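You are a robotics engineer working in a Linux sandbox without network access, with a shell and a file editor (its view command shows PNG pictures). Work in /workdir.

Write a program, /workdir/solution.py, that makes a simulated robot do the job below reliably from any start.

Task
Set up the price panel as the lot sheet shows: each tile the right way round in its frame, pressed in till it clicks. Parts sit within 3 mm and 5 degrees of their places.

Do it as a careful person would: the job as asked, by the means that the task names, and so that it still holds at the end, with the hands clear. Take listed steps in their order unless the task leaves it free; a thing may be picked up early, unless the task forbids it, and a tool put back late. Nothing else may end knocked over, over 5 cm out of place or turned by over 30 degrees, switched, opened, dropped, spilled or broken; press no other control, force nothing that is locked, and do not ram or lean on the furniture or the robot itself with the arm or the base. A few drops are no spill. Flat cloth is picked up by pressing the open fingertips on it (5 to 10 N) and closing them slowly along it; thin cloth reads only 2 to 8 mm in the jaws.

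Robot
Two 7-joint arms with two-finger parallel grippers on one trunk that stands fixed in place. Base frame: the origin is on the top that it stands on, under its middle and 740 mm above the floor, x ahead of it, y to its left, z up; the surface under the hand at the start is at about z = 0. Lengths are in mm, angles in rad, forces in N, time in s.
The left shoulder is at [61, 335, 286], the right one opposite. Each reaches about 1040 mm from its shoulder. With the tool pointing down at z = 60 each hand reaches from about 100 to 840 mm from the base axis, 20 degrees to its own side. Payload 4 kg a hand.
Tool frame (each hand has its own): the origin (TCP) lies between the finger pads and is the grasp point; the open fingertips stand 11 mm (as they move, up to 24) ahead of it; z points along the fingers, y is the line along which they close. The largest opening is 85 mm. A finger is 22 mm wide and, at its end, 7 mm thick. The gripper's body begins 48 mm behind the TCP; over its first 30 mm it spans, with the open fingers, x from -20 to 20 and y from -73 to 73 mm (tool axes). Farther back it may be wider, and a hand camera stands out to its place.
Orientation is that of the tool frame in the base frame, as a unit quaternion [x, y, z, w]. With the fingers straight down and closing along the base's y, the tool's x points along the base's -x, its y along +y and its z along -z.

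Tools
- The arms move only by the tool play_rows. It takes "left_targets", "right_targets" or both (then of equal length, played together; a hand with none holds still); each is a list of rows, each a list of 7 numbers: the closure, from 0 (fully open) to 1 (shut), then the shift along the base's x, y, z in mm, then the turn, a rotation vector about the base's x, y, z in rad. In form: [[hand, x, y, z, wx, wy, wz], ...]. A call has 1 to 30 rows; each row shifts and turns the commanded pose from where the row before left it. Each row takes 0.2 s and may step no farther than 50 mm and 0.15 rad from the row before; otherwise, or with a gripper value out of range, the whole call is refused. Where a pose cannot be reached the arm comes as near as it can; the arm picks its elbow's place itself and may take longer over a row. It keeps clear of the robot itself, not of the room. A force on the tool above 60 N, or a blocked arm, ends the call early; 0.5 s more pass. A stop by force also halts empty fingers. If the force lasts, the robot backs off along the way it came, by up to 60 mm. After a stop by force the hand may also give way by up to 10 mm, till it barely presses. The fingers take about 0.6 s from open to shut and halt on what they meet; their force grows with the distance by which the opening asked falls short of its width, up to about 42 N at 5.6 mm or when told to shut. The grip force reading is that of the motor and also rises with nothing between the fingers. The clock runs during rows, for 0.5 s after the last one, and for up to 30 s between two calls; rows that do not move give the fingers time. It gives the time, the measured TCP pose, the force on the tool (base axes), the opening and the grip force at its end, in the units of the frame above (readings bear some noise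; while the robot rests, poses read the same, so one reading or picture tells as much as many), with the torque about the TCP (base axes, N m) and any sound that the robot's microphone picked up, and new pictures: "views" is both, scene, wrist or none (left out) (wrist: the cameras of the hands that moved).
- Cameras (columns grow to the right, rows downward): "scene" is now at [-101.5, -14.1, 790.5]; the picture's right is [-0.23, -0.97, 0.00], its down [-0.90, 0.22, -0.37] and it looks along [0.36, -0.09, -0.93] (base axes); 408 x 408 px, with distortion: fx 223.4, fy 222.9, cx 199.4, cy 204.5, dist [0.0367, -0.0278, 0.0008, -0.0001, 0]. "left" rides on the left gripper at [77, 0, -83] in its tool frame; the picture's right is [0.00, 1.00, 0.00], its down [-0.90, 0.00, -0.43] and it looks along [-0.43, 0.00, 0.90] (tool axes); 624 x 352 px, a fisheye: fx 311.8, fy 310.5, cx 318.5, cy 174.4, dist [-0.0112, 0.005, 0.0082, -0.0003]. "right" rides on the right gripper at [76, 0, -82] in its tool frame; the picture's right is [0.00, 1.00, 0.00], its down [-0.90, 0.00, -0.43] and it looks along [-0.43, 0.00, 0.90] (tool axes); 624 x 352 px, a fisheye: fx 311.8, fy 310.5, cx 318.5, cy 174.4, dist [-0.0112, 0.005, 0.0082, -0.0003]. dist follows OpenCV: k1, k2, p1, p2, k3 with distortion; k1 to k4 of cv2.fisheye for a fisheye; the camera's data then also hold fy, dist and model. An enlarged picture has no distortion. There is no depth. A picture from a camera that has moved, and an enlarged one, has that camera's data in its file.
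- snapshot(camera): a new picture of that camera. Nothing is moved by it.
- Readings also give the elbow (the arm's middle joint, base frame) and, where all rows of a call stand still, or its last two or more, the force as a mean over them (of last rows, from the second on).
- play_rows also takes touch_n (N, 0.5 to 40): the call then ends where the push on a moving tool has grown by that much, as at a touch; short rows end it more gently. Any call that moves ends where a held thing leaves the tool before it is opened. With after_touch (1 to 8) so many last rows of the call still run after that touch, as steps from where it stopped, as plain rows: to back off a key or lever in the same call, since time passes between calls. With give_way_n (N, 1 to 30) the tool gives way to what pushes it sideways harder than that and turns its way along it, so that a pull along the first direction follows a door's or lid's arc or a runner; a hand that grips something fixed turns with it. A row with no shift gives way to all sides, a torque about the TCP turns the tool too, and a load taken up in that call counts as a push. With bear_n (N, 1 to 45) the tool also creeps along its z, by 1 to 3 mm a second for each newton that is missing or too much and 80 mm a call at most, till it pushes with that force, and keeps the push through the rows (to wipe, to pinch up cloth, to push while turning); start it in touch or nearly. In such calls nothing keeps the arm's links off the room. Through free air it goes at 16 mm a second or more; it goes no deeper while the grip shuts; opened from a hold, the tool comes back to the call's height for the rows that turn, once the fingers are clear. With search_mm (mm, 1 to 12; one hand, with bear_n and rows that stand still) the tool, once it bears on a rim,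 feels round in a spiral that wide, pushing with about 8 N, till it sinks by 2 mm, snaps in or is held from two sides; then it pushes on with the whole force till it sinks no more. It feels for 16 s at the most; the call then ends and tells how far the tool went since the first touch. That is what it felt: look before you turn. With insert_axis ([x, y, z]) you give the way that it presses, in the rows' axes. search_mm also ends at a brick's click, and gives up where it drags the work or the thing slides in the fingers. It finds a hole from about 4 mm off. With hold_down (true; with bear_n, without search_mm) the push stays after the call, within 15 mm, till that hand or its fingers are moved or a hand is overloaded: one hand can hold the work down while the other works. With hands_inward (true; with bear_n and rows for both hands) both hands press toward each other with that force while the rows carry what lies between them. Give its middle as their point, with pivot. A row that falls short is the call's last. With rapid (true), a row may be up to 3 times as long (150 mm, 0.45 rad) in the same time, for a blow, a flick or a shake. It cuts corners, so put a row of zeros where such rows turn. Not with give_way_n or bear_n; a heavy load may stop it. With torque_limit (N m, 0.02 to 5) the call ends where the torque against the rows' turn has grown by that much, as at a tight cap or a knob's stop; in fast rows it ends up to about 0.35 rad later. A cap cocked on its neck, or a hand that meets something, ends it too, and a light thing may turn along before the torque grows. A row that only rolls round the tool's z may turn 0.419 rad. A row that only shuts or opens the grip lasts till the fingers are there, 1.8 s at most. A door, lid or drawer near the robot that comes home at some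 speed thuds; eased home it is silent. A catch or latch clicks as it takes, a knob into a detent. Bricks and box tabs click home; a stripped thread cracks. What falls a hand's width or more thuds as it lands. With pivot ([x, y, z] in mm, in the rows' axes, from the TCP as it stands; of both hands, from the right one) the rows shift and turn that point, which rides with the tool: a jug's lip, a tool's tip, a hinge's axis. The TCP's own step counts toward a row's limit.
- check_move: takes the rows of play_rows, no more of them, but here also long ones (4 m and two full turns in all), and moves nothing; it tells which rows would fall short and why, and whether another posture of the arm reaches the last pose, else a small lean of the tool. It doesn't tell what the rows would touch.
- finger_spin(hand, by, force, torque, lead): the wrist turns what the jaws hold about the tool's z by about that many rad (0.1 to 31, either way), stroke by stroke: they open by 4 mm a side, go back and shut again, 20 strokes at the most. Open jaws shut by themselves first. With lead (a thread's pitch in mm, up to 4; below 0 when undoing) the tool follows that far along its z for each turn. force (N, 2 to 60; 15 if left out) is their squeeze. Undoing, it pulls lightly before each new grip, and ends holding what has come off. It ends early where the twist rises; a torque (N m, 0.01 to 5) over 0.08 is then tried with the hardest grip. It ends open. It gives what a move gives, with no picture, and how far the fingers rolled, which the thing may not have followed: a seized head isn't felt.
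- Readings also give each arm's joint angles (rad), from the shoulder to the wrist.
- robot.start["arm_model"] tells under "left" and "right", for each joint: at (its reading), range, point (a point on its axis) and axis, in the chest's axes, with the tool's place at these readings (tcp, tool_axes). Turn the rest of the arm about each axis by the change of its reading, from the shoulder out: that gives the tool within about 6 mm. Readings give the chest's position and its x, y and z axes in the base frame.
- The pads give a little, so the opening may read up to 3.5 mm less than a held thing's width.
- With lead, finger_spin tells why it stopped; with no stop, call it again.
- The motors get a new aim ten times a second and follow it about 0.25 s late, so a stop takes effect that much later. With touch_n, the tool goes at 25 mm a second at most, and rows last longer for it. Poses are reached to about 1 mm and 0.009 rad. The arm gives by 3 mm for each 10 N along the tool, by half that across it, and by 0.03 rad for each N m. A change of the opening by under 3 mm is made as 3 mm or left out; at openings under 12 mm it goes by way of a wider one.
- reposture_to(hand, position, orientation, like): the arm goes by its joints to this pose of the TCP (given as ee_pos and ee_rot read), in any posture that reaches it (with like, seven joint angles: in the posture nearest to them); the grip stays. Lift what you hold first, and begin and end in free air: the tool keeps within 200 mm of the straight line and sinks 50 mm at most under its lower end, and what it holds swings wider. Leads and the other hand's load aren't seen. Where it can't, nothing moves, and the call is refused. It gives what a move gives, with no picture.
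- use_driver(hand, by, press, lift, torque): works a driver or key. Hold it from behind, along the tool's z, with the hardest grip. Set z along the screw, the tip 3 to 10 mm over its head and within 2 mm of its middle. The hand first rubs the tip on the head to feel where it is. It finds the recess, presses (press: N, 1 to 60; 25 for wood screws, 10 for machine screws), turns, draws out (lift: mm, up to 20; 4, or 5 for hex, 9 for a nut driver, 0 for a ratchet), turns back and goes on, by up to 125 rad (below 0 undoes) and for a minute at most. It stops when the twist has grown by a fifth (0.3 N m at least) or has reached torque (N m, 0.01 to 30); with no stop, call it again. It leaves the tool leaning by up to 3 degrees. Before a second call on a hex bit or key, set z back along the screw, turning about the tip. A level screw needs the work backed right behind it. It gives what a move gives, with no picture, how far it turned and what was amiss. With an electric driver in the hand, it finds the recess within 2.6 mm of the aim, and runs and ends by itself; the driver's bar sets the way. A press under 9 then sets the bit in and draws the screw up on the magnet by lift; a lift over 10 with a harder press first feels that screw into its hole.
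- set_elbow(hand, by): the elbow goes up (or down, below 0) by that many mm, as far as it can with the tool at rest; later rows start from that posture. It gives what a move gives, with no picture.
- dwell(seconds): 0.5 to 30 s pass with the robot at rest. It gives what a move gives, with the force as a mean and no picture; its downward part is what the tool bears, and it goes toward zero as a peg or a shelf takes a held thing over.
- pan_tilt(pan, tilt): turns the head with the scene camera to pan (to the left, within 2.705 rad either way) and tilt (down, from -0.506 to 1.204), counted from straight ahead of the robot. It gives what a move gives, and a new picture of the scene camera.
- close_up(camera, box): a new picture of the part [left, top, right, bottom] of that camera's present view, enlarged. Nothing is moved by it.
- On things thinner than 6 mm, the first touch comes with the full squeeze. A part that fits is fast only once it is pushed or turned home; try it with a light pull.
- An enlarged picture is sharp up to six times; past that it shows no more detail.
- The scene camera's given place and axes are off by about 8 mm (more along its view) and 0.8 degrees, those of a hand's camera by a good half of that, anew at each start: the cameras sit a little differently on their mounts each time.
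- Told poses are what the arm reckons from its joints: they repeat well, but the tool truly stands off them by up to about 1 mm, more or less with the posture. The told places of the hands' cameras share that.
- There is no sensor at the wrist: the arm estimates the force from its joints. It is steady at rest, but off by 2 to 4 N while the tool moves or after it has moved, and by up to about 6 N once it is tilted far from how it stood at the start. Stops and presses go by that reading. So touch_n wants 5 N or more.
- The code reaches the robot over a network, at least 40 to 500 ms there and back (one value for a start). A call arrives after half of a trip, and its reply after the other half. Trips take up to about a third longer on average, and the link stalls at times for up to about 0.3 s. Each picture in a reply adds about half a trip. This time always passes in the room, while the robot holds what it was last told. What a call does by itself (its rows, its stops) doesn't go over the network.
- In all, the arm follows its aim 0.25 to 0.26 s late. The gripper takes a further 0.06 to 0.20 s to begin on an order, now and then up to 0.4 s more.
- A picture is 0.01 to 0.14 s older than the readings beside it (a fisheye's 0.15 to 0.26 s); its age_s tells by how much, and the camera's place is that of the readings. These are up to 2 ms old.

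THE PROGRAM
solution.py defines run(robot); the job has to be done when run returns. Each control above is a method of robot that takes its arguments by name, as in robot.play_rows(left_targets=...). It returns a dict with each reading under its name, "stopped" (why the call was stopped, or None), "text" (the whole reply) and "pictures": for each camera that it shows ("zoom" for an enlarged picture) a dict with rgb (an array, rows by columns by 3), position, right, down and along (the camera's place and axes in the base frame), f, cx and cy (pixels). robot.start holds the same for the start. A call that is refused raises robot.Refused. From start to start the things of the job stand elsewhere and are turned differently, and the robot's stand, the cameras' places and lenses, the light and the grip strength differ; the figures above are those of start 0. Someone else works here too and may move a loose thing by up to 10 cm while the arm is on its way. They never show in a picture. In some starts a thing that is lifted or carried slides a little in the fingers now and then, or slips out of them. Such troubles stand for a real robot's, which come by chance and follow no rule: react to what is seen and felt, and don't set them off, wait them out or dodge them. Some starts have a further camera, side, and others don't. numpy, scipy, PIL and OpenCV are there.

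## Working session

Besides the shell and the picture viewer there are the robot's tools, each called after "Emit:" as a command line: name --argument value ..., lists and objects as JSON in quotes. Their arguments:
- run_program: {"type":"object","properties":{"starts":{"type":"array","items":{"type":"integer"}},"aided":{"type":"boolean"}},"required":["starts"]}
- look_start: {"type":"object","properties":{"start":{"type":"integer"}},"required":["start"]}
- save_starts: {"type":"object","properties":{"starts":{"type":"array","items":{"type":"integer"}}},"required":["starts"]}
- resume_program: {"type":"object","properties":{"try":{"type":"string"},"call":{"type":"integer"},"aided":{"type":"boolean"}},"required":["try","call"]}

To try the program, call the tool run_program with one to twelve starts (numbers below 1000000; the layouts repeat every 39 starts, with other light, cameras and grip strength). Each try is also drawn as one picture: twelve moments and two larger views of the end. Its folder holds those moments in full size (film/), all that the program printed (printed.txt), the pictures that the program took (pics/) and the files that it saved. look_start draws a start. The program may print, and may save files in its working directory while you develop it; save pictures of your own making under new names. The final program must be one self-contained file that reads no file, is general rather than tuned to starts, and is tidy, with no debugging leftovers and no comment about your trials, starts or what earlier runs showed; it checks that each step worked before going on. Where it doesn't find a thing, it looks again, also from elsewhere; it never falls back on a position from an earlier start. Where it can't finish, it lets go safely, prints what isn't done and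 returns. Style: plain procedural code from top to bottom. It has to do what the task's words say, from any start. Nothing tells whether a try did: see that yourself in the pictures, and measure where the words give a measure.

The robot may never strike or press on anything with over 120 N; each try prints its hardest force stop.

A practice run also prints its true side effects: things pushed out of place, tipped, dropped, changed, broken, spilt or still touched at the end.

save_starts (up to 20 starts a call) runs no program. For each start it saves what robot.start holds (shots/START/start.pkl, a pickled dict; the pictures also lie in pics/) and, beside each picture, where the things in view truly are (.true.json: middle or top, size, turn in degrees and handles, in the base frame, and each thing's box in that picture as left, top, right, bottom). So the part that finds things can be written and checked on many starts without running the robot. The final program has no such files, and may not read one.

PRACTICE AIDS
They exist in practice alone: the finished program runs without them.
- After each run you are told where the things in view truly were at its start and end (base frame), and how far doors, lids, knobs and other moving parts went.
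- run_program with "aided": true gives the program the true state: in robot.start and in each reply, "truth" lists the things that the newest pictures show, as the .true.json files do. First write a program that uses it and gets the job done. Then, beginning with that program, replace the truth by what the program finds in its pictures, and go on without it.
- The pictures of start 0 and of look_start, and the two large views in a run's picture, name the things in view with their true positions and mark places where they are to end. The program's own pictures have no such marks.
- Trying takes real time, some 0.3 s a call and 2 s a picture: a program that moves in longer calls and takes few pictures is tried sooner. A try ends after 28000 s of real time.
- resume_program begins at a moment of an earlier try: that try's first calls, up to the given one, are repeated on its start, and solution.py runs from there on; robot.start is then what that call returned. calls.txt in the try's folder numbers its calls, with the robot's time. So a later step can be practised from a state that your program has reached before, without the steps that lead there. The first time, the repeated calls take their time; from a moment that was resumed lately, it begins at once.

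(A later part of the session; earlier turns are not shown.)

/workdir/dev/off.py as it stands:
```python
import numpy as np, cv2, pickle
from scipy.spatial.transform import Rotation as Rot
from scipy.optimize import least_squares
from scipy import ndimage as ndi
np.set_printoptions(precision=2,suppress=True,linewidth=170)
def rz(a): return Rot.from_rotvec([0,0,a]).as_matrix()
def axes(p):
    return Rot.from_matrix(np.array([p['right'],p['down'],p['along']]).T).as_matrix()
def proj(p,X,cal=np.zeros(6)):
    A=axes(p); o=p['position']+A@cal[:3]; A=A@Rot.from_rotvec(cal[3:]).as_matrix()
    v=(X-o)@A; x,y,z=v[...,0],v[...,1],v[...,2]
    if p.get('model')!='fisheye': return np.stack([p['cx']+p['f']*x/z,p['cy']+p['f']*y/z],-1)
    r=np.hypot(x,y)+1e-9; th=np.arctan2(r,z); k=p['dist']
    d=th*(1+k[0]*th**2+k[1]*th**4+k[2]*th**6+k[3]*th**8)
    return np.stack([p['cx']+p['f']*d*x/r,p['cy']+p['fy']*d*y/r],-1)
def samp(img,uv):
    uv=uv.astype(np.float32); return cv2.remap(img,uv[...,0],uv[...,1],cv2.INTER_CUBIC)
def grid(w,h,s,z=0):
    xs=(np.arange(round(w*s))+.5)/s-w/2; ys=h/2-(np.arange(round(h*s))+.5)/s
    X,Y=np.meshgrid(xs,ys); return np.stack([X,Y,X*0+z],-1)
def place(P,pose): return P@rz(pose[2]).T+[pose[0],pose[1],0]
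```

View /tmp/a.png

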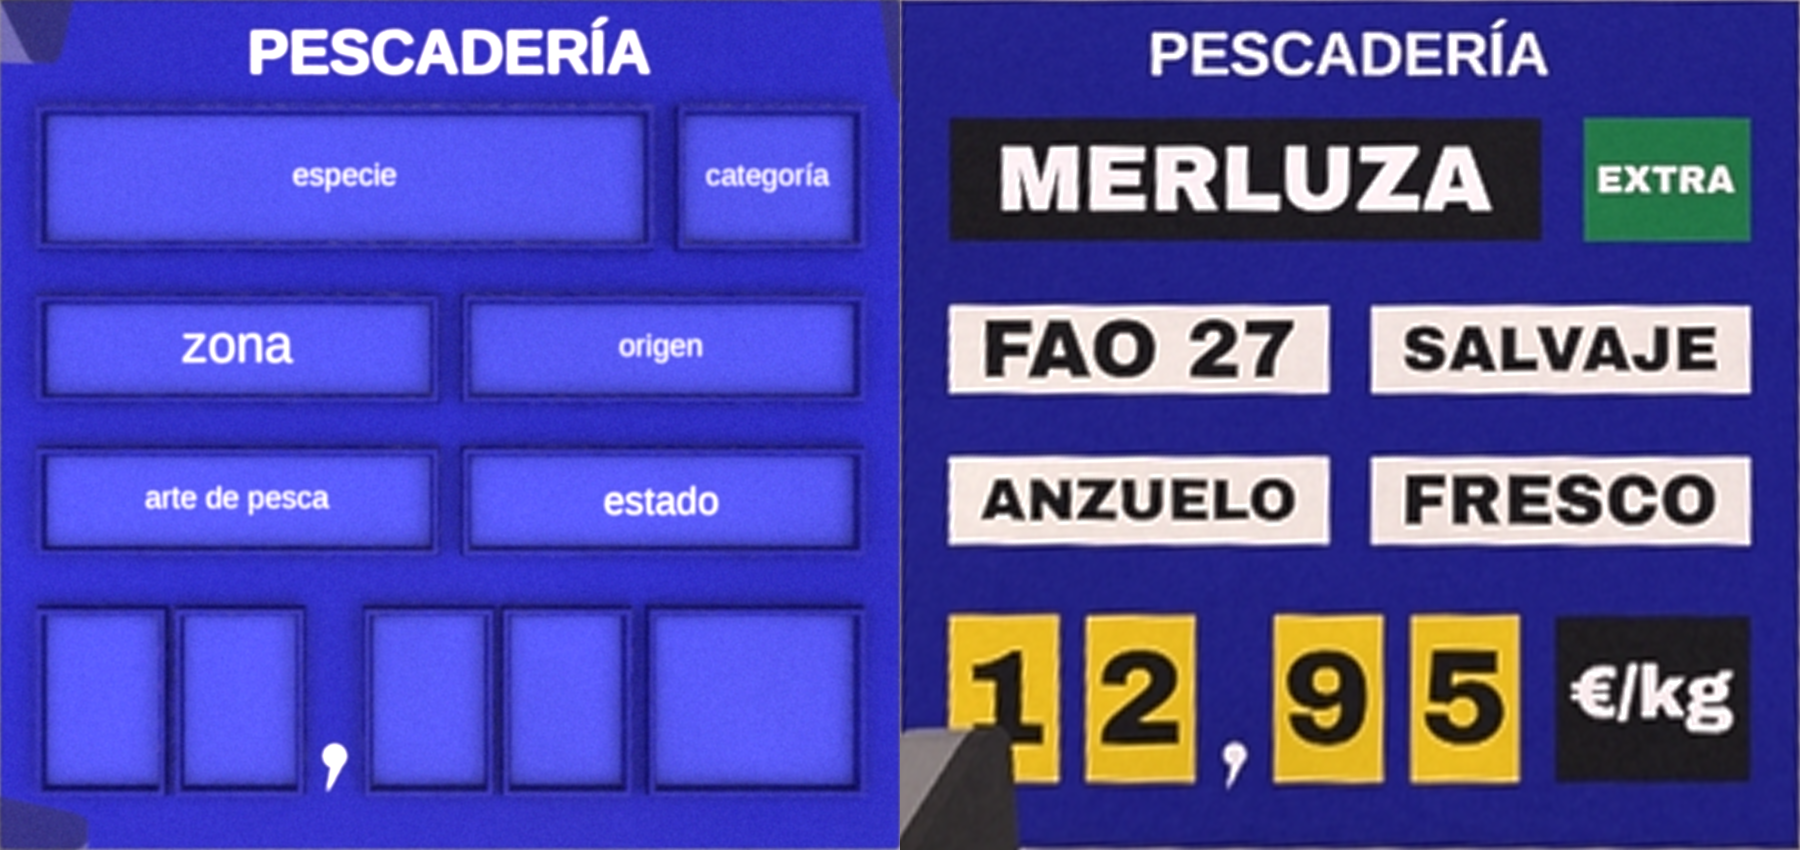

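```bash
cd /workdir
cat > /tmp/s.py <<'E'
import sys; sys.path.insert(0,'dev')
from off import *
sh=pickle.load(open('runs/005_start0/shots.pkl','rb'))
p=sh[17][1]['pictures']['zoom']; q=np.load('dev/sheetq.npy')
C=np.array([[-125,118,0],[125,118,0],[125,-118,0],[-125,-118,0.]])
def pts(x,C): return place(C@Rot.from_rotvec([x[3],0,0]).as_matrix().T+x[:3],[621,-25,np.radians(-92)+x[4]])
r=least_squares(lambda x:(proj(p,pts(x,C),np.r_[0,0,-2,0,0,0])-q).ravel(),[0,0,130,1.1,0]); print(r.x[:3],np.degrees(r.x[3:]),r.fun)
o=samp(p['rgb'],proj(p,pts(r.x,grid(600,400,1.5)),np.r_[0,0,-2,0,0,0]))
m=o[...,0]>200; 
print([(np.nonzero(m[v])[0][[0,-1]]/1.5-300) for v in(200,300)],[200-np.nonzero(m[:,u])[0][[0,-1]]/1.5 for u in(400,500)])
cv2.imwrite('/tmp/a.png',o[...,::-1])
E
python3 /tmp/s.py
cat > /tmp/g.py <<'E'
import json,glob,numpy as np
from scipy.spatial import cKDTree
def outline(t):
    a=np.radians(t['yaw']);R=np.array([[np.cos(a),-np.sin(a)],[np.sin(a),np.cos(a)]]);w,h=t['size'][:2]
    s=np.linspace(-.5,.5,200);P=np.concatenate([np.c_[s*w,s*0+k*h/2] for k in(-1,1)]+[np.c_[s*0+k*w/2,s*h] for k in(-1,1)])
    return P@R.T+t['centre'][:2]
for s in range(39):
    th={}
    for f in glob.glob(f'shots/{s}/pics/*.true.json'):
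        for t in json.load(open(f))['things']: th[t['name']]=t
    O={n:outline(t) for n,t in th.items()}
    g=sorted((round(cKDTree(O[a]).query(O[b])[0].min()),a[:12],b[:12]) for a in O for b in O if a<b)
    print(s,g[:2])
E
python3 /tmp/g.py | sort -t'(' -k2 -n | head -8
```

```text
[-56.78 -46.78 147.46] [59.96  0.23] [ 0.09 -0.18  0.22  0.36 -0.04 -0.48 -0.34  0.25]
[array([-136.67,  252.67]), array([-136.67,  252.67])] [array([ 200.  , -125.33]), array([ 151.33, -125.33])]
9 [(15, 'fresh tile', 'hake tile'), (16, 'central zone', 'northern zon')]
15 [(16, 'hake tile', 'northern zon'), (25, 'fresh tile', 'wild caught ')]
29 [(16, 'hake tile', 'sea bass til'), (21, 'central zone', 'northern zon')]
36 [(16, 'fresh tile', 'hake tile'), (19, 'hake tile', 'sea bass til')]
7 [(16, 'fresh tile', 'wild caught '), (22, 'lot sheet', 'unit tile')]
11 [(17, 'line caught ', 'northern zon'), (24, 'line caught ', 'sea bass til')]
17 [(17, 'grade tile', 'unit tile'), (24, 'number nine ', 'unit tile')]
26 [(17, 'price panel', 'unit tile'), (21, 'number one t', 'number three')]
```

View /tmp/a.png

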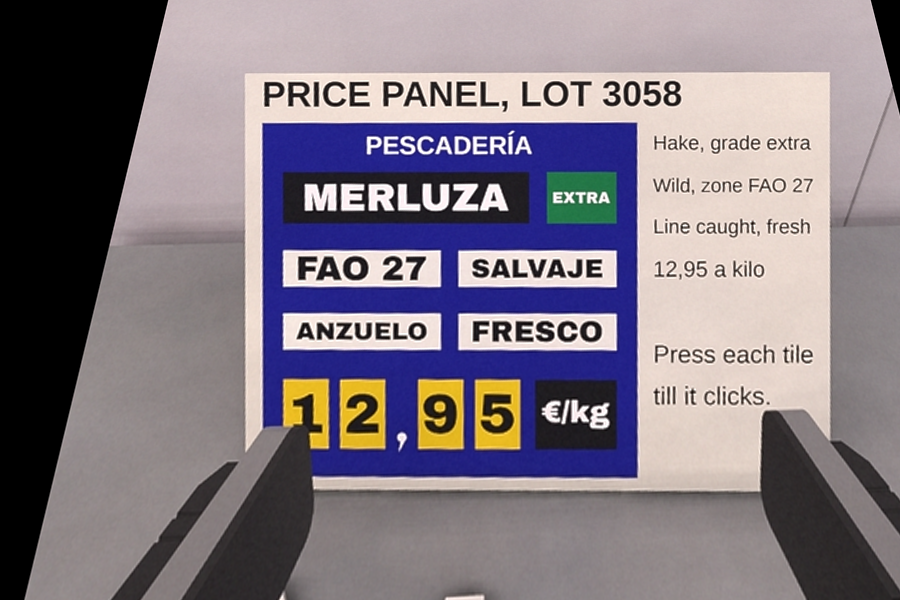

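```bash
cd /workdir; sed -i 's/^C=np.array(\(.*\))$/C=np.array(\1)*1.079/' /tmp/s.py; python3 /tmp/s.py | head -1
mkdir -p dev/parts; cat > dev/mkprints.py <<'E'
import sys; sys.path.insert(0,'dev')
from off import *
import base64, os
F=pickle.load(open('dev/faces8.pkl','rb'))
names={'hake tile':'MERLUZA','sea bass tile':'LUBINA','grade tile':'EXTRA','northern zone tile':'FAO 27','central zone tile':'FAO 34','wild caught tile':'SALVAJE','line caught tile':'ANZUELO','fresh tile':'FRESCO','number one tile':'1','number two tile':'2','number three tile':'3','number five tile':'5','number seven tile':'7','number nine tile':'9','unit tile':'EUR/kg'}
if 'number five tile' not in F:
    S=np.load('dev/sheet8.npy')[...,:2].mean(2); g=S[(118+76-23)*8:(118+76+23)*8,(125+32-15)*8:(125+32+15)*8]
    a=np.clip((g-np.median(g[20:40,20:-20]))/(28-np.median(g[20:40,20:-20])),0,1); a[:20]=a[-20:]=0; a[:,:20]=a[:,-20:]=0; F['number five tile']=a
M=np.load('dev/panel8.npy')[...,:2].mean(2); P=np.zeros_like(M)
for x,y,w,h in [(0,104,62,11),(-29,68,22,7),(88,68,20,7),(-58.5,21,22,7),(58.5,21,22,7),(-58.5,-21,32,7),(58.5,-21,22,7),(-32,-95,5,9)]:
    sl=np.s_[int((118-y-h)*8):int((118-y+h)*8),int((125+x-w)*8):int((125+x+w)*8)]
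    g=M[sl]; b=np.percentile(g,20); P[sl]=np.clip((g-b)/(np.percentile(g,98)-b),0,1)
F['panel']=P; names['panel']='panel'
out=['# The print on each kind of tile and on the panel: one-bit PNG masks of the whole face.','PRINTS = {']
ims=[]
for k,n in names.items():
    a=F[k].astype(np.float32); m=(cv2.resize(a,(a.shape[1]*3//8,a.shape[0]*3//8),interpolation=cv2.INTER_AREA)>.5).astype(np.uint8)*255
    b=base64.b64encode(cv2.imencode('.png',m,[cv2.IMWRITE_PNG_BILEVEL,1,cv2.IMWRITE_PNG_COMPRESSION,9,cv2.IMWRITE_PNG_STRATEGY,0])[1]).decode()
    out.append(f'    "{n}": (')
    out+= [f'        "{b[i:i+88]}"' for i in range(0,len(b),88)]
    out[-1]+='),'
out.append('}')
open('dev/parts/90_prints.py','w').write('\n'.join(out)+'\n'); print(len(out),'lines')
E
python3 dev/mkprints.py
cat > dev/parts/00_head.py <<'E'
"""Set up the price panel as the lot sheet shows.

The hand cameras are calibrated on the panel, the lot sheet is read, and the tiles are found by
their print. Each tile is then picked up, measured in the jaws against its frame, set in and
pressed home. Lengths are in mm, angles in rad; a pose is a 4 x 4 matrix in the base frame.
"""
import base64
from functools import lru_cache
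from types import SimpleNamespace

import cv2
import numpy as np
from scipy import ndimage
from scipy.spatial.transform import Rotation

HANDS = ("left", "right")

# Tiles: width, height and colour of the face. A tile's pose is that of the middle of its face.
TILE_THICKNESS = 11.0
TILES = {
    "MERLUZA": (164, 34, "black"), "LUBINA": (164, 34, "black"), "EUR/kg": (54, 46, "black"),
    "EXTRA": (46, 34, "green"),
    **{word: (105, 24, "white") for word in ("FAO 27", "FAO 34", "SALVAJE", "ANZUELO", "FRESCO")},
    **{digit: (30, 46, "yellow") for digit in "123579"},
}

# The panel: its pose is that of the middle of its floor. Frames: x, y, width, height.
PANEL_SIZE = (250, 236)
PANEL_FLOOR = 6.0
RIM_TOP = 11.0
FRAMES = [
    (-29, 68, 164, 34), (88, 68, 46, 34),
    (-58.5, 21, 105, 24), (58.5, 21, 105, 24), (-58.5, -21, 105, 24), (58.5, -21, 105, 24),
    (-96, -76, 30, 46), (-58, -76, 30, 46), (-6, -76, 30, 46), (32, -76, 30, 46), (84, -76, 54, 46),
]

# The lot sheet leans on a stand and bears an enlarged picture of the finished panel.
SHEET_SIZE = (420, 193, 265)
SHEET_LEAN = np.radians(60)
SHEET_PICTURE_AT = (-62, -26, 121)
SHEET_PICTURE_SCALE = 1.079

PRINT_PX_PER_MM = 3
E
cat > dev/parts/10_geom.py <<'E'
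# ---------------------------------------------------------------- geometry

def make_pose(position=(0, 0, 0), turn=(0, 0, 0)):
    pose = np.eye(4)
    pose[:3, :3] = Rotation.from_rotvec(turn).as_matrix()
    pose[:3, 3] = position
    return pose


def flat_pose(x, y, z, yaw):
    return make_pose((x, y, z), (0, 0, yaw))


def yaw_of(pose):
    return np.arctan2(pose[1, 0], pose[0, 0])


def shifted(pose, by):
    return make_pose(by) @ pose


def carry(pose, points):
    return np.asarray(points, float) @ pose[:3, :3].T + pose[:3, 3]


def pose_step(start, end):
    """The shift and the rotation vector, in base axes, that lead from one pose to another."""
    turn = Rotation.from_matrix(end[:3, :3] @ start[:3, :3].T).as_rotvec()
    return end[:3, 3] - start[:3, 3], turn


def corners(width, height):
    return np.array([[-1, 1, 0], [1, 1, 0], [1, -1, 0], [-1, -1, 0]]) * [width / 2, height / 2, 0]


def raster(width, height, px_per_mm=1.0):
    """The points of a face, laid out like the pixels of a picture of it."""
    xs = (np.arange(round(width * px_per_mm)) + 0.5) / px_per_mm - width / 2
    ys = height / 2 - (np.arange(round(height * px_per_mm)) + 0.5) / px_per_mm
    x, y = np.meshgrid(xs, ys)
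    return np.stack([x, y, np.zeros_like(x)], -1)


def solve(residuals, sigmas, tolerance, rounds=6):
    """Robust least squares for small corrections that are expected to lie within sigmas."""
    sigmas = np.asarray(sigmas, float)
    x = np.zeros(len(sigmas))
    for _ in range(rounds):
        error = residuals(x * sigmas)
        jacobian = np.stack([(residuals((x + 1e-3 * unit) * sigmas) - error) / 1e-3
                             for unit in np.eye(len(x))], 1)
        spread = max(tolerance, 1.5 * np.median(np.abs(error)))
        weight = min(1.0, 60 / len(error)) / (spread ** 2 + error ** 2) / (1 + (error / spread / 3) ** 2)
        x -= np.linalg.solve(jacobian.T @ (weight[:, None] * jacobian) + np.eye(len(x)),
                             jacobian.T @ (weight * error) + x)
    return x * sigmas, residuals(x * sigmas)
E
cat > dev/parts/20_vision.py <<'E'
# ---------------------------------------------------------------- pictures

def make_view(picture, mount):
    """A picture with its camera's pose, corrected by the calibrated mount."""
    pose = make_pose(picture["position"])
    axes = np.array([picture["right"], picture["down"], picture["along"]]).T
    pose[:3, :3] = Rotation.from_matrix(axes).as_matrix()
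    rgb = np.asarray(picture["rgb"], np.float32)
    return SimpleNamespace(
        pose=pose @ mount, rgb=rgb, grey=rgb[..., :2].mean(2),
        focal=np.array([picture["f"], picture.get("fy", picture["f"])]),
        centre=np.array([picture["cx"], picture["cy"]]), size=np.array(rgb.shape[1::-1]),
        fisheye=picture["dist"] if picture.get("model") == "fisheye" else None)


def project(view, points):
    local = (points - view.pose[:3, 3]) @ view.pose[:3, :3]
    if view.fisheye is None:
        return view.centre + view.focal * local[..., :2] / np.maximum(local[..., 2:], 1e-3)
    radius = np.hypot(local[..., 0], local[..., 1]) + 1e-9
    angle = np.arctan2(radius, local[..., 2])
    bent = angle * np.polyval([*view.fisheye[::-1], 1], angle ** 2)
    return view.centre + view.focal * local[..., :2] * (bent / radius)[..., None]


def in_picture(view, pixels, border=2):
    return ((pixels > border) & (pixels < view.size - 1 - border)).all(-1)


def sample(image, pixels):
    pixels = np.clip(pixels, -9, 9999).astype(np.float32)
    return cv2.remap(image, pixels[..., 0], pixels[..., 1], cv2.INTER_CUBIC)


def px_per_mm(view, pose):
    """How finely the view resolves a face at this pose, in its worse direction."""
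    pixels = project(view, carry(pose, [[0, 0, 0], [1, 0, 0], [0, 1, 0]]))
    return np.linalg.svd(pixels[1:] - pixels[0], compute_uv=False)[1]


# ---------------------------------------------------------------- prints and their edges

@lru_cache(maxsize=None)
def print_mask(name):
    data = np.frombuffer(base64.b64decode(PRINTS[name]), np.uint8)
    return cv2.imdecode(data, cv2.IMREAD_GRAYSCALE).astype(np.float32) / 255


@lru_cache(maxsize=None)
def template(name, blur=0.5):
    """A face at 1 px per mm, bright where it is light."""
    ink = cv2.GaussianBlur(print_mask(name), (0, 0), blur * PRINT_PX_PER_MM)
    ink = cv2.resize(ink, None, fx=1 / PRINT_PX_PER_MM, fy=1 / PRINT_PX_PER_MM,
                     interpolation=cv2.INTER_AREA)
    return 1 - ink if name in TILES and TILES[name][2] in ("white", "yellow") else ink


@lru_cache(maxsize=None)
def print_edges(name):
    """Points on the edges of a print, with normals that point to the lighter side."""
    ink = cv2.GaussianBlur(print_mask(name), (0, 0), 1.0)
    down, right = np.gradient(ink)
    rows, columns = np.nonzero((np.abs(ink - 0.5) < 0.2) & (np.hypot(down, right) > 0.25))
    pick = np.random.default_rng(0).permutation(len(rows))[:500 if name in TILES else 1200]
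    at = rows[pick], columns[pick]
    slope = np.stack([right[at], -down[at], np.zeros(len(pick))], 1)
    steepness = np.linalg.norm(slope, axis=1, keepdims=True)
    normals = slope / steepness
    points = raster(*np.array(ink.shape[::-1]) / PRINT_PX_PER_MM, PRINT_PX_PER_MM)[at]
    points += normals * (0.5 - ink[at])[:, None] / steepness / PRINT_PX_PER_MM
    dark_ink = name in TILES and TILES[name][2] in ("white", "yellow")
    return points, -normals if dark_ink else normals


def border_edges(width, height, spacing=2.0):
    """Points on the border of a rectangle, with outward normals."""
    points, normals = [], []
    ring = corners(width, height)
    for start, end in zip(ring, np.roll(ring, -1, 0)):
        length = np.linalg.norm(end - start)
        along = (end - start) / length
        steps = np.arange(3, length - 3, spacing)[:, None]
        points.append(start + steps * along)
        normals.append(np.tile([-along[1], along[0], 0], (len(steps), 1)))
    return np.vstack(points), np.vstack(normals)


def panel_edges(view, pose, filled=()):
    """The panel's outline as seen from the view, and the lettering that no tile covers."""
    points, normals = print_edges("panel")
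    bare = np.ones(len(points), bool)
    for x, y, width, height in filled:
        bare &= (np.abs(points[:, :2] - [x, y]) > [width / 2, height / 2]).any(1)
    border, outward = border_edges(*PANEL_SIZE)
    eye = carry(np.linalg.inv(pose), view.pose[:3, 3])
    border[((eye - border) * outward).sum(1) > 0, 2] = -PANEL_FLOOR
    return np.vstack([points[bare], border]), np.vstack([normals[bare], outward])


def sheet_edges():
    """The outline, the heading and the light tiles in the sheet's picture of the panel."""
    points, normals = print_edges("panel")
    heading = points[:, 1] > 90
    parts = [(points[heading], normals[heading]), border_edges(*PANEL_SIZE)]
    for x, y, width, height in FRAMES:
        if all(kind[2] in ("white", "yellow") for kind in TILES.values() if kind[:2] == (width, height)):
            border, outward = border_edges(width, height, 4.0)
            parts.append((border + [x, y, 0], -outward))
    return np.vstack([p for p, _ in parts]) * SHEET_PICTURE_SCALE, np.vstack([n for _, n in parts])


def measure_edges(view, pose, edges, reach):
    """Finds the edges within reach of where the pose puts them.

    Returns a function of (view, pose) that gives their distances in mm, and the points found.
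    """
    points, normals = edges
    steps = np.linspace(-reach, reach, 25)
    pixels = project(view, carry(pose, points[:, None] + steps[:, None] * normals[:, None]))
    slope = np.gradient(ndimage.gaussian_filter1d(sample(view.grey, pixels), 1.0, mode="nearest"), axis=1)
    best = np.argmax(slope * (1 - 0.4 * (steps / reach) ** 2), 1)
    row = np.arange(len(points))
    for _ in range(3):
        best = np.clip(best, 1, 23)
        best += np.argmax([slope[row, best + k] for k in (-1, 0, 1)], 0) - 1
    found = (best > 1) & (best < 23) & in_picture(view, pixels).all(1)
    best = np.clip(best, 1, 23)
    before, peak, after = (slope[row, best + k] for k in (-1, 0, 1))
    found &= (peak >= before) & (peak >= after)
    found &= peak > max(0.3, 0.2 * np.percentile(peak[found], 75) if found.any() else 0)
    offset = steps[best] + reach / 12 * 0.5 * (before - after) / np.minimum(before - 2 * peak + after, -1e-6)
    points, normals, offset = points[found], normals[found], offset[found]
    spots = points + offset[:, None] * normals
    seen = project(view, carry(pose, spots))
    across = project(view, carry(pose, spots + 0.1 * normals)) - seen
    along = project(view, carry(pose, spots + 0.1 * np.cross(normals, [0, 0, 1]))) - seen
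    gauge = along[:, ::-1] * [1, -1]
    gauge *= 0.1 / ((gauge * across).sum(1, keepdims=True) + 1e-12)

    def distances(other_view, other_pose):
        return ((project(other_view, carry(other_pose, points)) - seen) * gauge).sum(1)

    return distances, points


def fit_pose(view, pose, edges, sigmas, reaches=(2.5, 1.5, 1.0)):
    """Moves a face, by about sigmas at most in its own axes, till its edges meet the picture's.

    Returns the pose and the points of the edges that agree with it.
    """
    guess, agreeing = pose, np.zeros((0, 3))
    pixel = 1 / px_per_mm(view, pose)
    for reach in reaches:
        distances, points = measure_edges(view, pose, edges, max(reach, 1.8 * pixel))
        if len(points) < 30:
            return guess, np.zeros((0, 3))
        # The last unknown is how much the light parts seem to swell.
        x, error = solve(lambda x: distances(view, guess @ make_pose(x[:3], x[3:6])) - x[6],
                         [*sigmas, 0.3], 0.05 + 0.1 * pixel)
        pose = guess @ make_pose(x[:3], x[3:6])
        agreeing = points[np.abs(error) < 0.25 + 0.35 * pixel]
    return pose, agreeing


def match(view, pose, pattern, search, scale=1.0):
    """The best correlation of a pattern with the picture near a pose, and the pose where it is."""
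    height, width = pattern.shape
    pixels = project(view, carry(pose, raster(width + 2 * search, height + 2 * search) * scale))
    grey = cv2.GaussianBlur(view.grey, (0, 0), max(0.3, 0.4 * px_per_mm(view, pose)))
    scores = cv2.matchTemplate(sample(grey, pixels), pattern, cv2.TM_CCOEFF_NORMED)
    _, score, _, (column, row) = cv2.minMaxLoc(np.nan_to_num(scores))
    pose = pose @ make_pose(((column - search) * scale, (search - row) * scale, 0))
    inside = in_picture(view, project(view, carry(pose, corners(width, height) * 0.9 * scale)), 0).all()
    return score * inside, pose


def read_face(view, pose, size, search=1, scale=1.0):
    """Which tile of this size the face at the pose is: name, score and lead over the next best."""
    blur = float(np.clip(round(1.4 / px_per_mm(view, pose)) / 2, 0.5, 2.0))
    scores = sorted((match(view, pose, template(name, blur)[2:-2, 2:-2], search, scale)[0], name)
                    for name, kind in TILES.items() if kind[:2] == tuple(size))
    return scores[-1][1], scores[-1][0], scores[-1][0] - (scores[-2][0] if len(scores) > 1 else 0)


# ---------------------------------------------------------------- finding things in a picture

def plan_view(view, height, step=2.0, radius=800):
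    """The picture laid out on a level plane: colours, the plane's points and where it is seen."""
    eye = view.pose[:3, 3]
    radius = step * round(min(radius, 2.2 * (eye[2] - height)) / step)
    points = raster(2 * radius, 2 * radius, 1 / step) + [eye[0], eye[1], height]
    pixels = project(view, points)
    return sample(view.rgb, pixels), points, in_picture(view, pixels)


def blobs(mask, least, most):
    count, labels, stats, _ = cv2.connectedComponentsWithStats(mask.astype(np.uint8), connectivity=4)
    for index in range(1, count):
        if least <= stats[index, cv2.CC_STAT_AREA] <= most:
            yield labels == index


def blue_patches(view, height):
    """The hulls, on a level plane, of the patches that have the panel's deep blue."""
    rgb, points, seen = plan_view(view, height, 3.0, 1000)
    red, green, blue = np.moveaxis(cv2.GaussianBlur(rgb, (0, 0), 0.7), -1, 0)
    mask = seen & (blue > 1.55 * np.maximum(red, green) + 8) & (green - red < 0.25 * (blue - red))
    mask = cv2.morphologyEx(mask.astype(np.uint8), cv2.MORPH_CLOSE, np.ones((3, 3), np.uint8))
    for blob in blobs(mask, 500, 60000):
        yield cv2.convexHull(points[blob][:, :2].astype(np.float32))


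def find_board(view, mounting, scale):
    """Finds the panel, or the sheet's picture of it, from its blue face and its heading.

    mounting is the pose of the face over a spot on the table. Returns the face's pose or None.
    """
    height = mounting[2, 3]
    heading = template("panel", 1.0)[3:26, 60:190]
    best_score, best = 0.55, None
    for hull in blue_patches(view, height):
        if len(hull) < 4:
            continue
        quad = cv2.approxPolyN(hull, 4)[0]
        seen = project(view, np.c_[quad, np.full(4, height)][::-1])
        for quarter in range(4):
            ring = np.roll(quad[::-1], quarter, 0)
            side = ring[1] - ring[0] + ring[2] - ring[3]
            spot = flat_pose(*ring.mean(0), 0, np.arctan2(side[1], side[0])) @ shifted(np.eye(4), -mounting[:3, 3] * [1, 1, 0])
            pixel = 1 / px_per_mm(view, shifted(np.eye(4), [*ring.mean(0), height]))

            def face(x):
                return spot @ flat_pose(x[0], x[1], 0, x[2]) @ mounting

            def misfit(x):
                outline = project(view, carry(face(x), corners(*PANEL_SIZE) * scale))
                return (outline - np.roll(seen, quarter, 0)).ravel() * pixel

            x, error = solve(misfit, [100, 100, 0.7], 8.0)
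            if np.median(np.abs(error)) > 18:
                continue
            for turn in (-0.08, -0.04, 0, 0.04, 0.08):
                to_heading = make_pose((0, 103.5 * scale, 0))
                score, at = match(view, face(x + [0, 0, turn]) @ to_heading, heading, 22, scale)
                if score > best_score:
                    best_score, best = score, at @ np.linalg.inv(to_heading)
    return best


ON_TABLE = (6, 6, 0.01, 1e-4, 1e-4, 0.1)
LOOSELY_ON_TABLE = (8, 8, 8, 0.015, 0.015, 0.1)


def fit_panel(view, pose, sigmas, filled=(), reaches=(2.5, 1.5, 1.0)):
    """The panel's pose from its edges, or None where too few of them agree."""
    pose, points = fit_pose(view, pose, panel_edges(view, pose, filled), sigmas, reaches)
    spread = np.linalg.eigvalsh(np.cov(points[:, :2].T)) ** 0.5 if len(points) > 130 else [0]
    return pose if min(spread) > 18 else None


def find_panel(view, sigmas=ON_TABLE, filled=()):
    pose = find_board(view, make_pose((0, 0, PANEL_FLOOR)), 1.0)
    if pose is None:
        return None
    border, outward = panel_edges(view, pose, filled)
    outline = np.abs(border[:, :2] / PANEL_SIZE).max(1) > 0.499
    pose, _ = fit_pose(view, pose, (border[outline], outward[outline]), sigmas, (12, 6))
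    return fit_panel(view, pose, sigmas, filled)


def find_sheet_picture(view):
    pose = find_board(view, make_pose(SHEET_PICTURE_AT, (SHEET_LEAN, 0, 0)), SHEET_PICTURE_SCALE)
    if pose is None:
        return None
    pose, points = fit_pose(view, pose, sheet_edges(), (10, 10, 10, 0.04, 0.1, 0.1), (10, 6, 3, 2))
    return pose if len(points) > 500 else None


def tile_blobs(view):
    """Patches on the table that may be tiles: colour, middle, likely turns and extent."""
    rgb, points, seen = plan_view(view, TILE_THICKNESS, 2.0, 700)
    level = rgb.mean(2)
    plain = seen & (np.ptp(rgb, axis=2) < 0.25 * level) & (level > 50)
    if plain.sum() < 2000:
        return
    rgb = rgb / np.median(rgb[plain], 0)
    red, green, blue = np.moveaxis(rgb, -1, 0)
    level = rgb.mean(2)
    coarse = np.where(plain, level, 1.0)[::6, ::6]
    table = cv2.resize(ndimage.median_filter(coarse, 15), level.shape[::-1])
    yellow = (red > 1.5 * blue + 0.15) & (green > 1.3 * blue + 0.1)
    masks = {
        "yellow": yellow,
        "green": (green > 1.35 * red + 0.05) & (green > 1.1 * blue),
        "white": (rgb.min(2) > 1.2 * table) & ~yellow,
        "black": rgb.max(2) < 0.55 * table,
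    }
    for colour, mask in masks.items():
        mask = cv2.morphologyEx((mask & seen).astype(np.uint8), cv2.MORPH_CLOSE, np.ones((3, 3), np.uint8))
        areas = [w * h / 4 for w, h, kind in TILES.values() if kind == colour]
        for blob in blobs(mask, 0.25 * min(areas), 3.5 * max(areas)):
            (x, y), extent, angle = cv2.minAreaRect(points[blob][:, :2].astype(np.float32))
            if max(extent) < 260:
                yield colour, np.array([x, y]), np.radians(angle), extent


def fit_tile(view, name, pose):
    """Refines a tile's pose on the table and reads it there. Returns a record or None."""
    pose, points = fit_pose(view, pose, print_edges(name), ON_TABLE)
    read, score, lead = read_face(view, pose, TILES[name][:2])
    if len(points) < 150 or score < 0.6:
        return None
    return SimpleNamespace(name=read, pose=pose, score=score, sure=score > 0.8 and lead > 0.08)


def identify(view, colour, middle, angle, extent):
    """The tile that a patch shows, or None."""
    guesses = []
    for name, (width, height, kind) in TILES.items():
        if kind != colour or max(extent) < 0.6 * max(width, height):
            continue
        search = int(np.clip(max(max(extent) - max(width, height), min(extent) - min(width, height)) / 2 + 7, 7, 45))
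        pattern = template(name, 1.0)[1:-1, 1:-1]
        for quarter in range(4):
            if width > 100 and (extent[0] > extent[1]) == (quarter % 2 == 1):
                continue
            for turn in (-0.05, 0, 0.05) if width > 100 else (-0.2, 0, 0.2):
                pose = flat_pose(*middle, TILE_THICKNESS, angle + quarter * np.pi / 2 + turn)
                guesses.append((*match(view, pose, pattern, search), name))
    guesses.sort(key=lambda guess: -guess[0])
    tiles = [fit_tile(view, name, pose) for score, pose, name in guesses[:3] if score > 0.45]
    return max(filter(None, tiles), key=lambda tile: tile.score, default=None)
E
cat > dev/build.sh <<'E'
#!/bin/bash
# usage: build.sh out part...   (joins parts with two blank lines)
cd /workdir; out=$1; shift
python3 - "$out" "$@" <<'P'
import sys
open(sys.argv[1],'w').write('\n\n\n'.join(open(f).read().strip('\n') for f in sys.argv[2:])+'\n')
P
E
chmod +x dev/build.sh; dev/build.sh dev/vis.py dev/parts/00* dev/parts/10* dev/parts/20* dev/parts/90*
cat > dev/tvis.py <<'E'
import sys,pickle,json,time; sys.path.insert(0,'dev')
from vis import *
N={'hake tile':'MERLUZA','sea bass tile':'LUBINA','grade tile':'EXTRA','northern zone tile':'FAO 27','central zone tile':'FAO 34','wild caught tile':'SALVAJE','line caught tile':'ANZUELO','fresh tile':'FRESCO','number one tile':'1','number two tile':'2','number three tile':'3','number five tile':'5','number seven tile':'7','number nine tile':'9','unit tile':'EUR/kg'}
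def wrap(a): return (a+180)%360-180
for s in map(int,sys.argv[1:]):
    d=pickle.load(open(f'shots/{s}/start.pkl','rb'))
    for h in HANDS:
        t0=time.time()
        v=make_view(d['pictures'][h],np.eye(4)); T={N.get(t['name'],t['name']):t for t in json.load(open(f'shots/{s}/pics/000_{h}.true.json'))['things']}
        out=[]
        p=find_panel(v,LOOSELY_ON_TABLE)
        if p is not None: out.append(('PANEL',np.round(p[:3,3]-T['price panel']['centre']).tolist(),round(wrap(np.degrees(yaw_of(p))-T['price panel']['yaw']),1)))
        p=find_sheet_picture(v)
        if p is not None:
            q=p@np.linalg.inv(make_pose(SHEET_PICTURE_AT,(SHEET_LEAN,0,0))); out.append(('SHEET',np.round(q[:3,3]-T['lot sheet']['centre']+[0,0,133]).tolist(),round(wrap(np.degrees(yaw_of(q))-T['lot sheet']['yaw']),1)))
        got=set()
        for b in tile_blobs(v):
            t=identify(v,*b)
            if t:
                u=T.get(t.name); ok=u and np.linalg.norm(t.pose[:2,3]-u['centre'][:2])<25 and abs(wrap(np.degrees(yaw_of(t.pose))-u['yaw']))<6
                out.append(f"{t.name}:{t.score:.2f}{'' if t.sure else '?'}{'' if ok else ' WRONG'}"); got.add(t.name)
        vis=[n for n,u in T.items() if n in TILES and n not in got and in_picture(v,project(v,carry(flat_pose(*u['centre'][:2],11,np.radians(u['yaw'])),corners(*u['size'][:2])))).all()]
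        print(s,h,f'{time.time()-t0:.1f}s',*out,'| missed',vis)
E
python3 dev/tvis.py 0 1 2 3 4 5 6 7 8 9
```

```text
[-61.93 -27.27 124.16] [59.96  0.23] [ 0.09 -0.18  0.22  0.36 -0.04 -0.48 -0.34  0.25]
146 lines
0 left 1.7s ('PANEL', [3.0, -1.0, -2.0], np.float64(0.1)) 1:0.82 WRONG 2:0.77? WRONG 9:0.72? WRONG 9:0.65? WRONG EXTRA:0.98 ANZUELO:0.98 SALVAJE:0.97 EUR/kg:0.76? WRONG EUR/kg:0.97 | missed []
0 right 1.7s 7:0.64? WRONG 7:0.61? WRONG 9:0.61? WRONG EXTRA:0.97 FRESCO:0.90 ANZUELO:0.91 SALVAJE:0.90 EUR/kg:0.78? WRONG EUR/kg:0.98 | missed []
1 left 1.7s ('PANEL', [1.0, -3.0, -2.0], np.float64(-0.3)) 5:0.65? WRONG 5:0.65? WRONG 1:0.71? WRONG 1:0.71? WRONG ANZUELO:0.94 LUBINA:0.98 MERLUZA:0.98 | missed ['SALVAJE', 'FRESCO']
1 right 1.5s ('PANEL', [-0.0, 0.0, 4.0], np.float64(-0.2)) 7:0.62? WRONG ANZUELO:0.97 FRESCO:0.96 SALVAJE:0.97 | missed ['MERLUZA', 'LUBINA']
2 left 1.3s ('PANEL', [-4.0, -2.0, -4.0], np.float64(0.1)) 3:0.77? WRONG 3:0.68? WRONG 7:0.81 WRONG 7:0.75? WRONG FAO 34:0.92 WRONG LUBINA:0.95 | missed ['MERLUZA', 'SALVAJE', 'ANZUELO', 'FRESCO']
2 right 1.7s ('SHEET', [-5.0, 4.0, -2.0], np.float64(0.6)) FAO 27:0.89 ANZUELO:0.70? FRESCO:0.95 SALVAJE:0.94 SALVAJE:0.65? WRONG LUBINA:0.93 | missed ['MERLUZA']
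3 left 1.4s 1:0.81 WRONG 2:0.62? WRONG 9:0.64? WRONG 7:0.64? WRONG ANZUELO:0.96 SALVAJE:0.95 FRESCO:0.92 | missed []
3 right 2.0s 7:0.68? WRONG 7:0.70? WRONG 1:0.99 3:0.98 WRONG 2:0.98 EXTRA:0.99 ANZUELO:0.93 SALVAJE:0.95 FRESCO:0.94 MERLUZA:0.96 EUR/kg:0.98 | missed []
4 left 1.5s 3:0.73? WRONG 3:0.73? WRONG 7:0.75? WRONG 7:0.75? WRONG FAO 34:0.96 WRONG FAO 27:0.95 FRESCO:0.81 SALVAJE:0.98 LUBINA:0.98 | missed ['MERLUZA', 'ANZUELO']
4 right 1.9s ANZUELO:0.97 SALVAJE:0.98 ANZUELO:0.63? WRONG | missed ['MERLUZA', 'FAO 27', 'FRESCO', 'LUBINA']
5 left 1.7s ('PANEL', [1.0, -6.0, -0.0], np.float64(-0.5)) 5:0.99 7:0.77? WRONG 7:0.77? WRONG 3:0.69? WRONG 2:0.76? WRONG FAO 34:0.93 WRONG FAO 27:0.93 ANZUELO:0.93 SALVAJE:0.97 LUBINA:0.97 EUR/kg:0.99 | missed ['MERLUZA', 'FRESCO']
5 right 1.9s ('PANEL', [-3.0, 1.0, -1.0], np.float64(-0.3)) ('SHEET', [-4.0, 3.0, 3.0], np.float64(-0.3)) 5:0.98 1:0.63? WRONG 9:0.69? WRONG 5:0.70? WRONG FRESCO:0.96 SALVAJE:0.97 SALVAJE:0.71? WRONG EUR/kg:0.77? WRONG | missed ['MERLUZA', 'FAO 27', 'ANZUELO', 'LUBINA']
6 left 1.6s 9:0.61? WRONG SALVAJE:0.97 | missed []
6 right 1.6s 7:0.65? WRONG 7:0.62? WRONG 9:0.68? WRONG 5:0.73? WRONG SALVAJE:0.96 EUR/kg:0.62? WRONG EUR/kg:0.74? WRONG | missed []
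7 left 1.5s 7:0.75? WRONG 9:0.67? WRONG 7:0.66? WRONG 9:0.97 ANZUELO:0.99 SALVAJE:0.98 FRESCO:0.98 EUR/kg:0.98 | missed []
7 right 2.0s 7:0.71? WRONG 7:0.63? WRONG 5:0.60? WRONG 9:0.99 EXTRA:0.85 WRONG EXTRA:0.99 SALVAJE:0.98 FRESCO:0.96 EUR/kg:0.78? WRONG EUR/kg:0.99 | missed []
8 left 1.6s ('PANEL', [-3.0, -2.0, 4.0], np.float64(-0.0)) 1:0.77? WRONG 7:0.64? WRONG EXTRA:0.98 ANZUELO:0.98 SALVAJE:0.98 EUR/kg:0.71? WRONG EUR/kg:0.97 | missed []
8 right 1.9s ('SHEET', [1.0, -5.0, -1.0], np.float64(0.2)) 7:0.69? WRONG EXTRA:0.99 FRESCO:0.94 SALVAJE:0.98 EUR/kg:0.77? WRONG EUR/kg:0.99 | missed []
9 left 0.8s 9:0.65? WRONG 9:0.67? WRONG ANZUELO:0.69? WRONG | missed []
9 right 1.8s ('SHEET', [5.0, -5.0, -10.0], np.float64(0.6)) 1:0.87 WRONG 2:0.88 WRONG 9:0.91 WRONG 5:0.93 WRONG EXTRA:0.99 ANZUELO:0.90 WRONG FRESCO:0.87 SALVAJE:0.89 EUR/kg:0.82 WRONG EUR/kg:0.98 | missed []
```

```bash
cd /workdir; sed -i 's/SHEET_PICTURE_AT = .*/SHEET_PICTURE_AT = (-62, -27, 123)/' dev/parts/00_head.py
cat > /tmp/o.py <<'E'
import sys,pickle; sys.path.insert(0,'dev')
from vis import *
sh=pickle.load(open('runs/005_start0/shots.pkl','rb'))
def rays(v,uv):
    d=(np.array(uv,float)-v.centre)/v.focal
    if v.fisheye is None: r=np.r_[d,1]
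    else:
        t=np.linalg.norm(d); r=np.r_[d/t*np.sin(t),np.cos(t)]
    return v.pose[:3,:3]@r
v=make_view(sh[19][1]['pictures']['left'],np.eye(4))
# pixel coords in the 180deg-turned picture
for n,(u,w) in dict(mast_top=(358,5),mast_mid=(338,100),mast_low=(314,205),plate_front=(256,225),plate_back=(374,195),footL=(277,250),footR=(338,255),knob=(358,183)).items():
    r=rays(v,(623-u,351-w)); o=v.pose[:3,3]; print(n,np.round(o-r*o[1]/r[1]))
v=make_view(sh[18][1]['pictures']['left'],np.eye(4))
for n,(u,w,x) in dict(mastL=(293,100,-35),mastR=(315,100,-35),plL=(283,235,65),plR=(326,235,65),footL=(275,245,0),footR=(335,245,0),baseL=(95,260,60),baseR=(143,250,60),shL=(28,110,60),shR=(103,95,60)).items():
    r=rays(v,(623-u,351-w)); o=v.pose[:3,3]; print(n,np.round(o+r*(x-o[0])/r[0]))
ims=[]
for s,c in((2,'scene'),(27,'scene'),(0,'scene')):
    d=pickle.load(open(f'shots/{s}/start.pkl','rb')); v=make_view(d['pictures'][c],np.eye(4))
    P=raster(2000,2000,.25)+[300,0,0]; im=sample(v.rgb,project(v,P)).clip(0,255).astype(np.uint8)[...,::-1].copy()
    for k in range(-600,1300,200):
        cv2.line(im,((k+700)//4,0),((k+700)//4,500),(0,0,255)); cv2.putText(im,str(k),((k+700)//4,12),0,.35,(0,255,255))
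    for k in range(-800,900,200):
        cv2.line(im,(0,(1000-k)//4),(500,(1000-k)//4),(0,0,255)); cv2.putText(im,str(k),(0,(1000-k)//4),0,.35,(0,255,255))
    ims.append(im)
cv2.imwrite('/tmp/a.png',np.hstack(ims))
d=pickle.load(open(f'shots/20/start.pkl','rb')); v=make_view(d['pictures']['scene'],np.eye(4))
d8=pickle.load(open(f'shots/8/start.pkl','rb')); v8=make_view(d8['pictures']['scene'],np.eye(4))
E
python3 /tmp/o.py
```

```text
mast_top [-62.   0. 361.]
mast_mid [-42.   0. 249.]
mast_low [-13.   0.  96.]
plate_front [73.  0. 91.]
plate_back [-119.    0.   78.]
footL [47.  0. 27.]
footR [-63.   0. -40.]
knob [-85.   0. 113.]
mastL [-35. -16. 253.]
mastR [-35.  15. 253.]
plL [ 65. -29.  92.]
plR [65. 30. 92.]
footL [  0. -50.  12.]
footR [ 0. 52. 12.]
baseL [  60. -389.    2.]
baseR [  60. -264.   43.]
shL [  60. -408.  297.]
shR [  60. -251.  301.]
```

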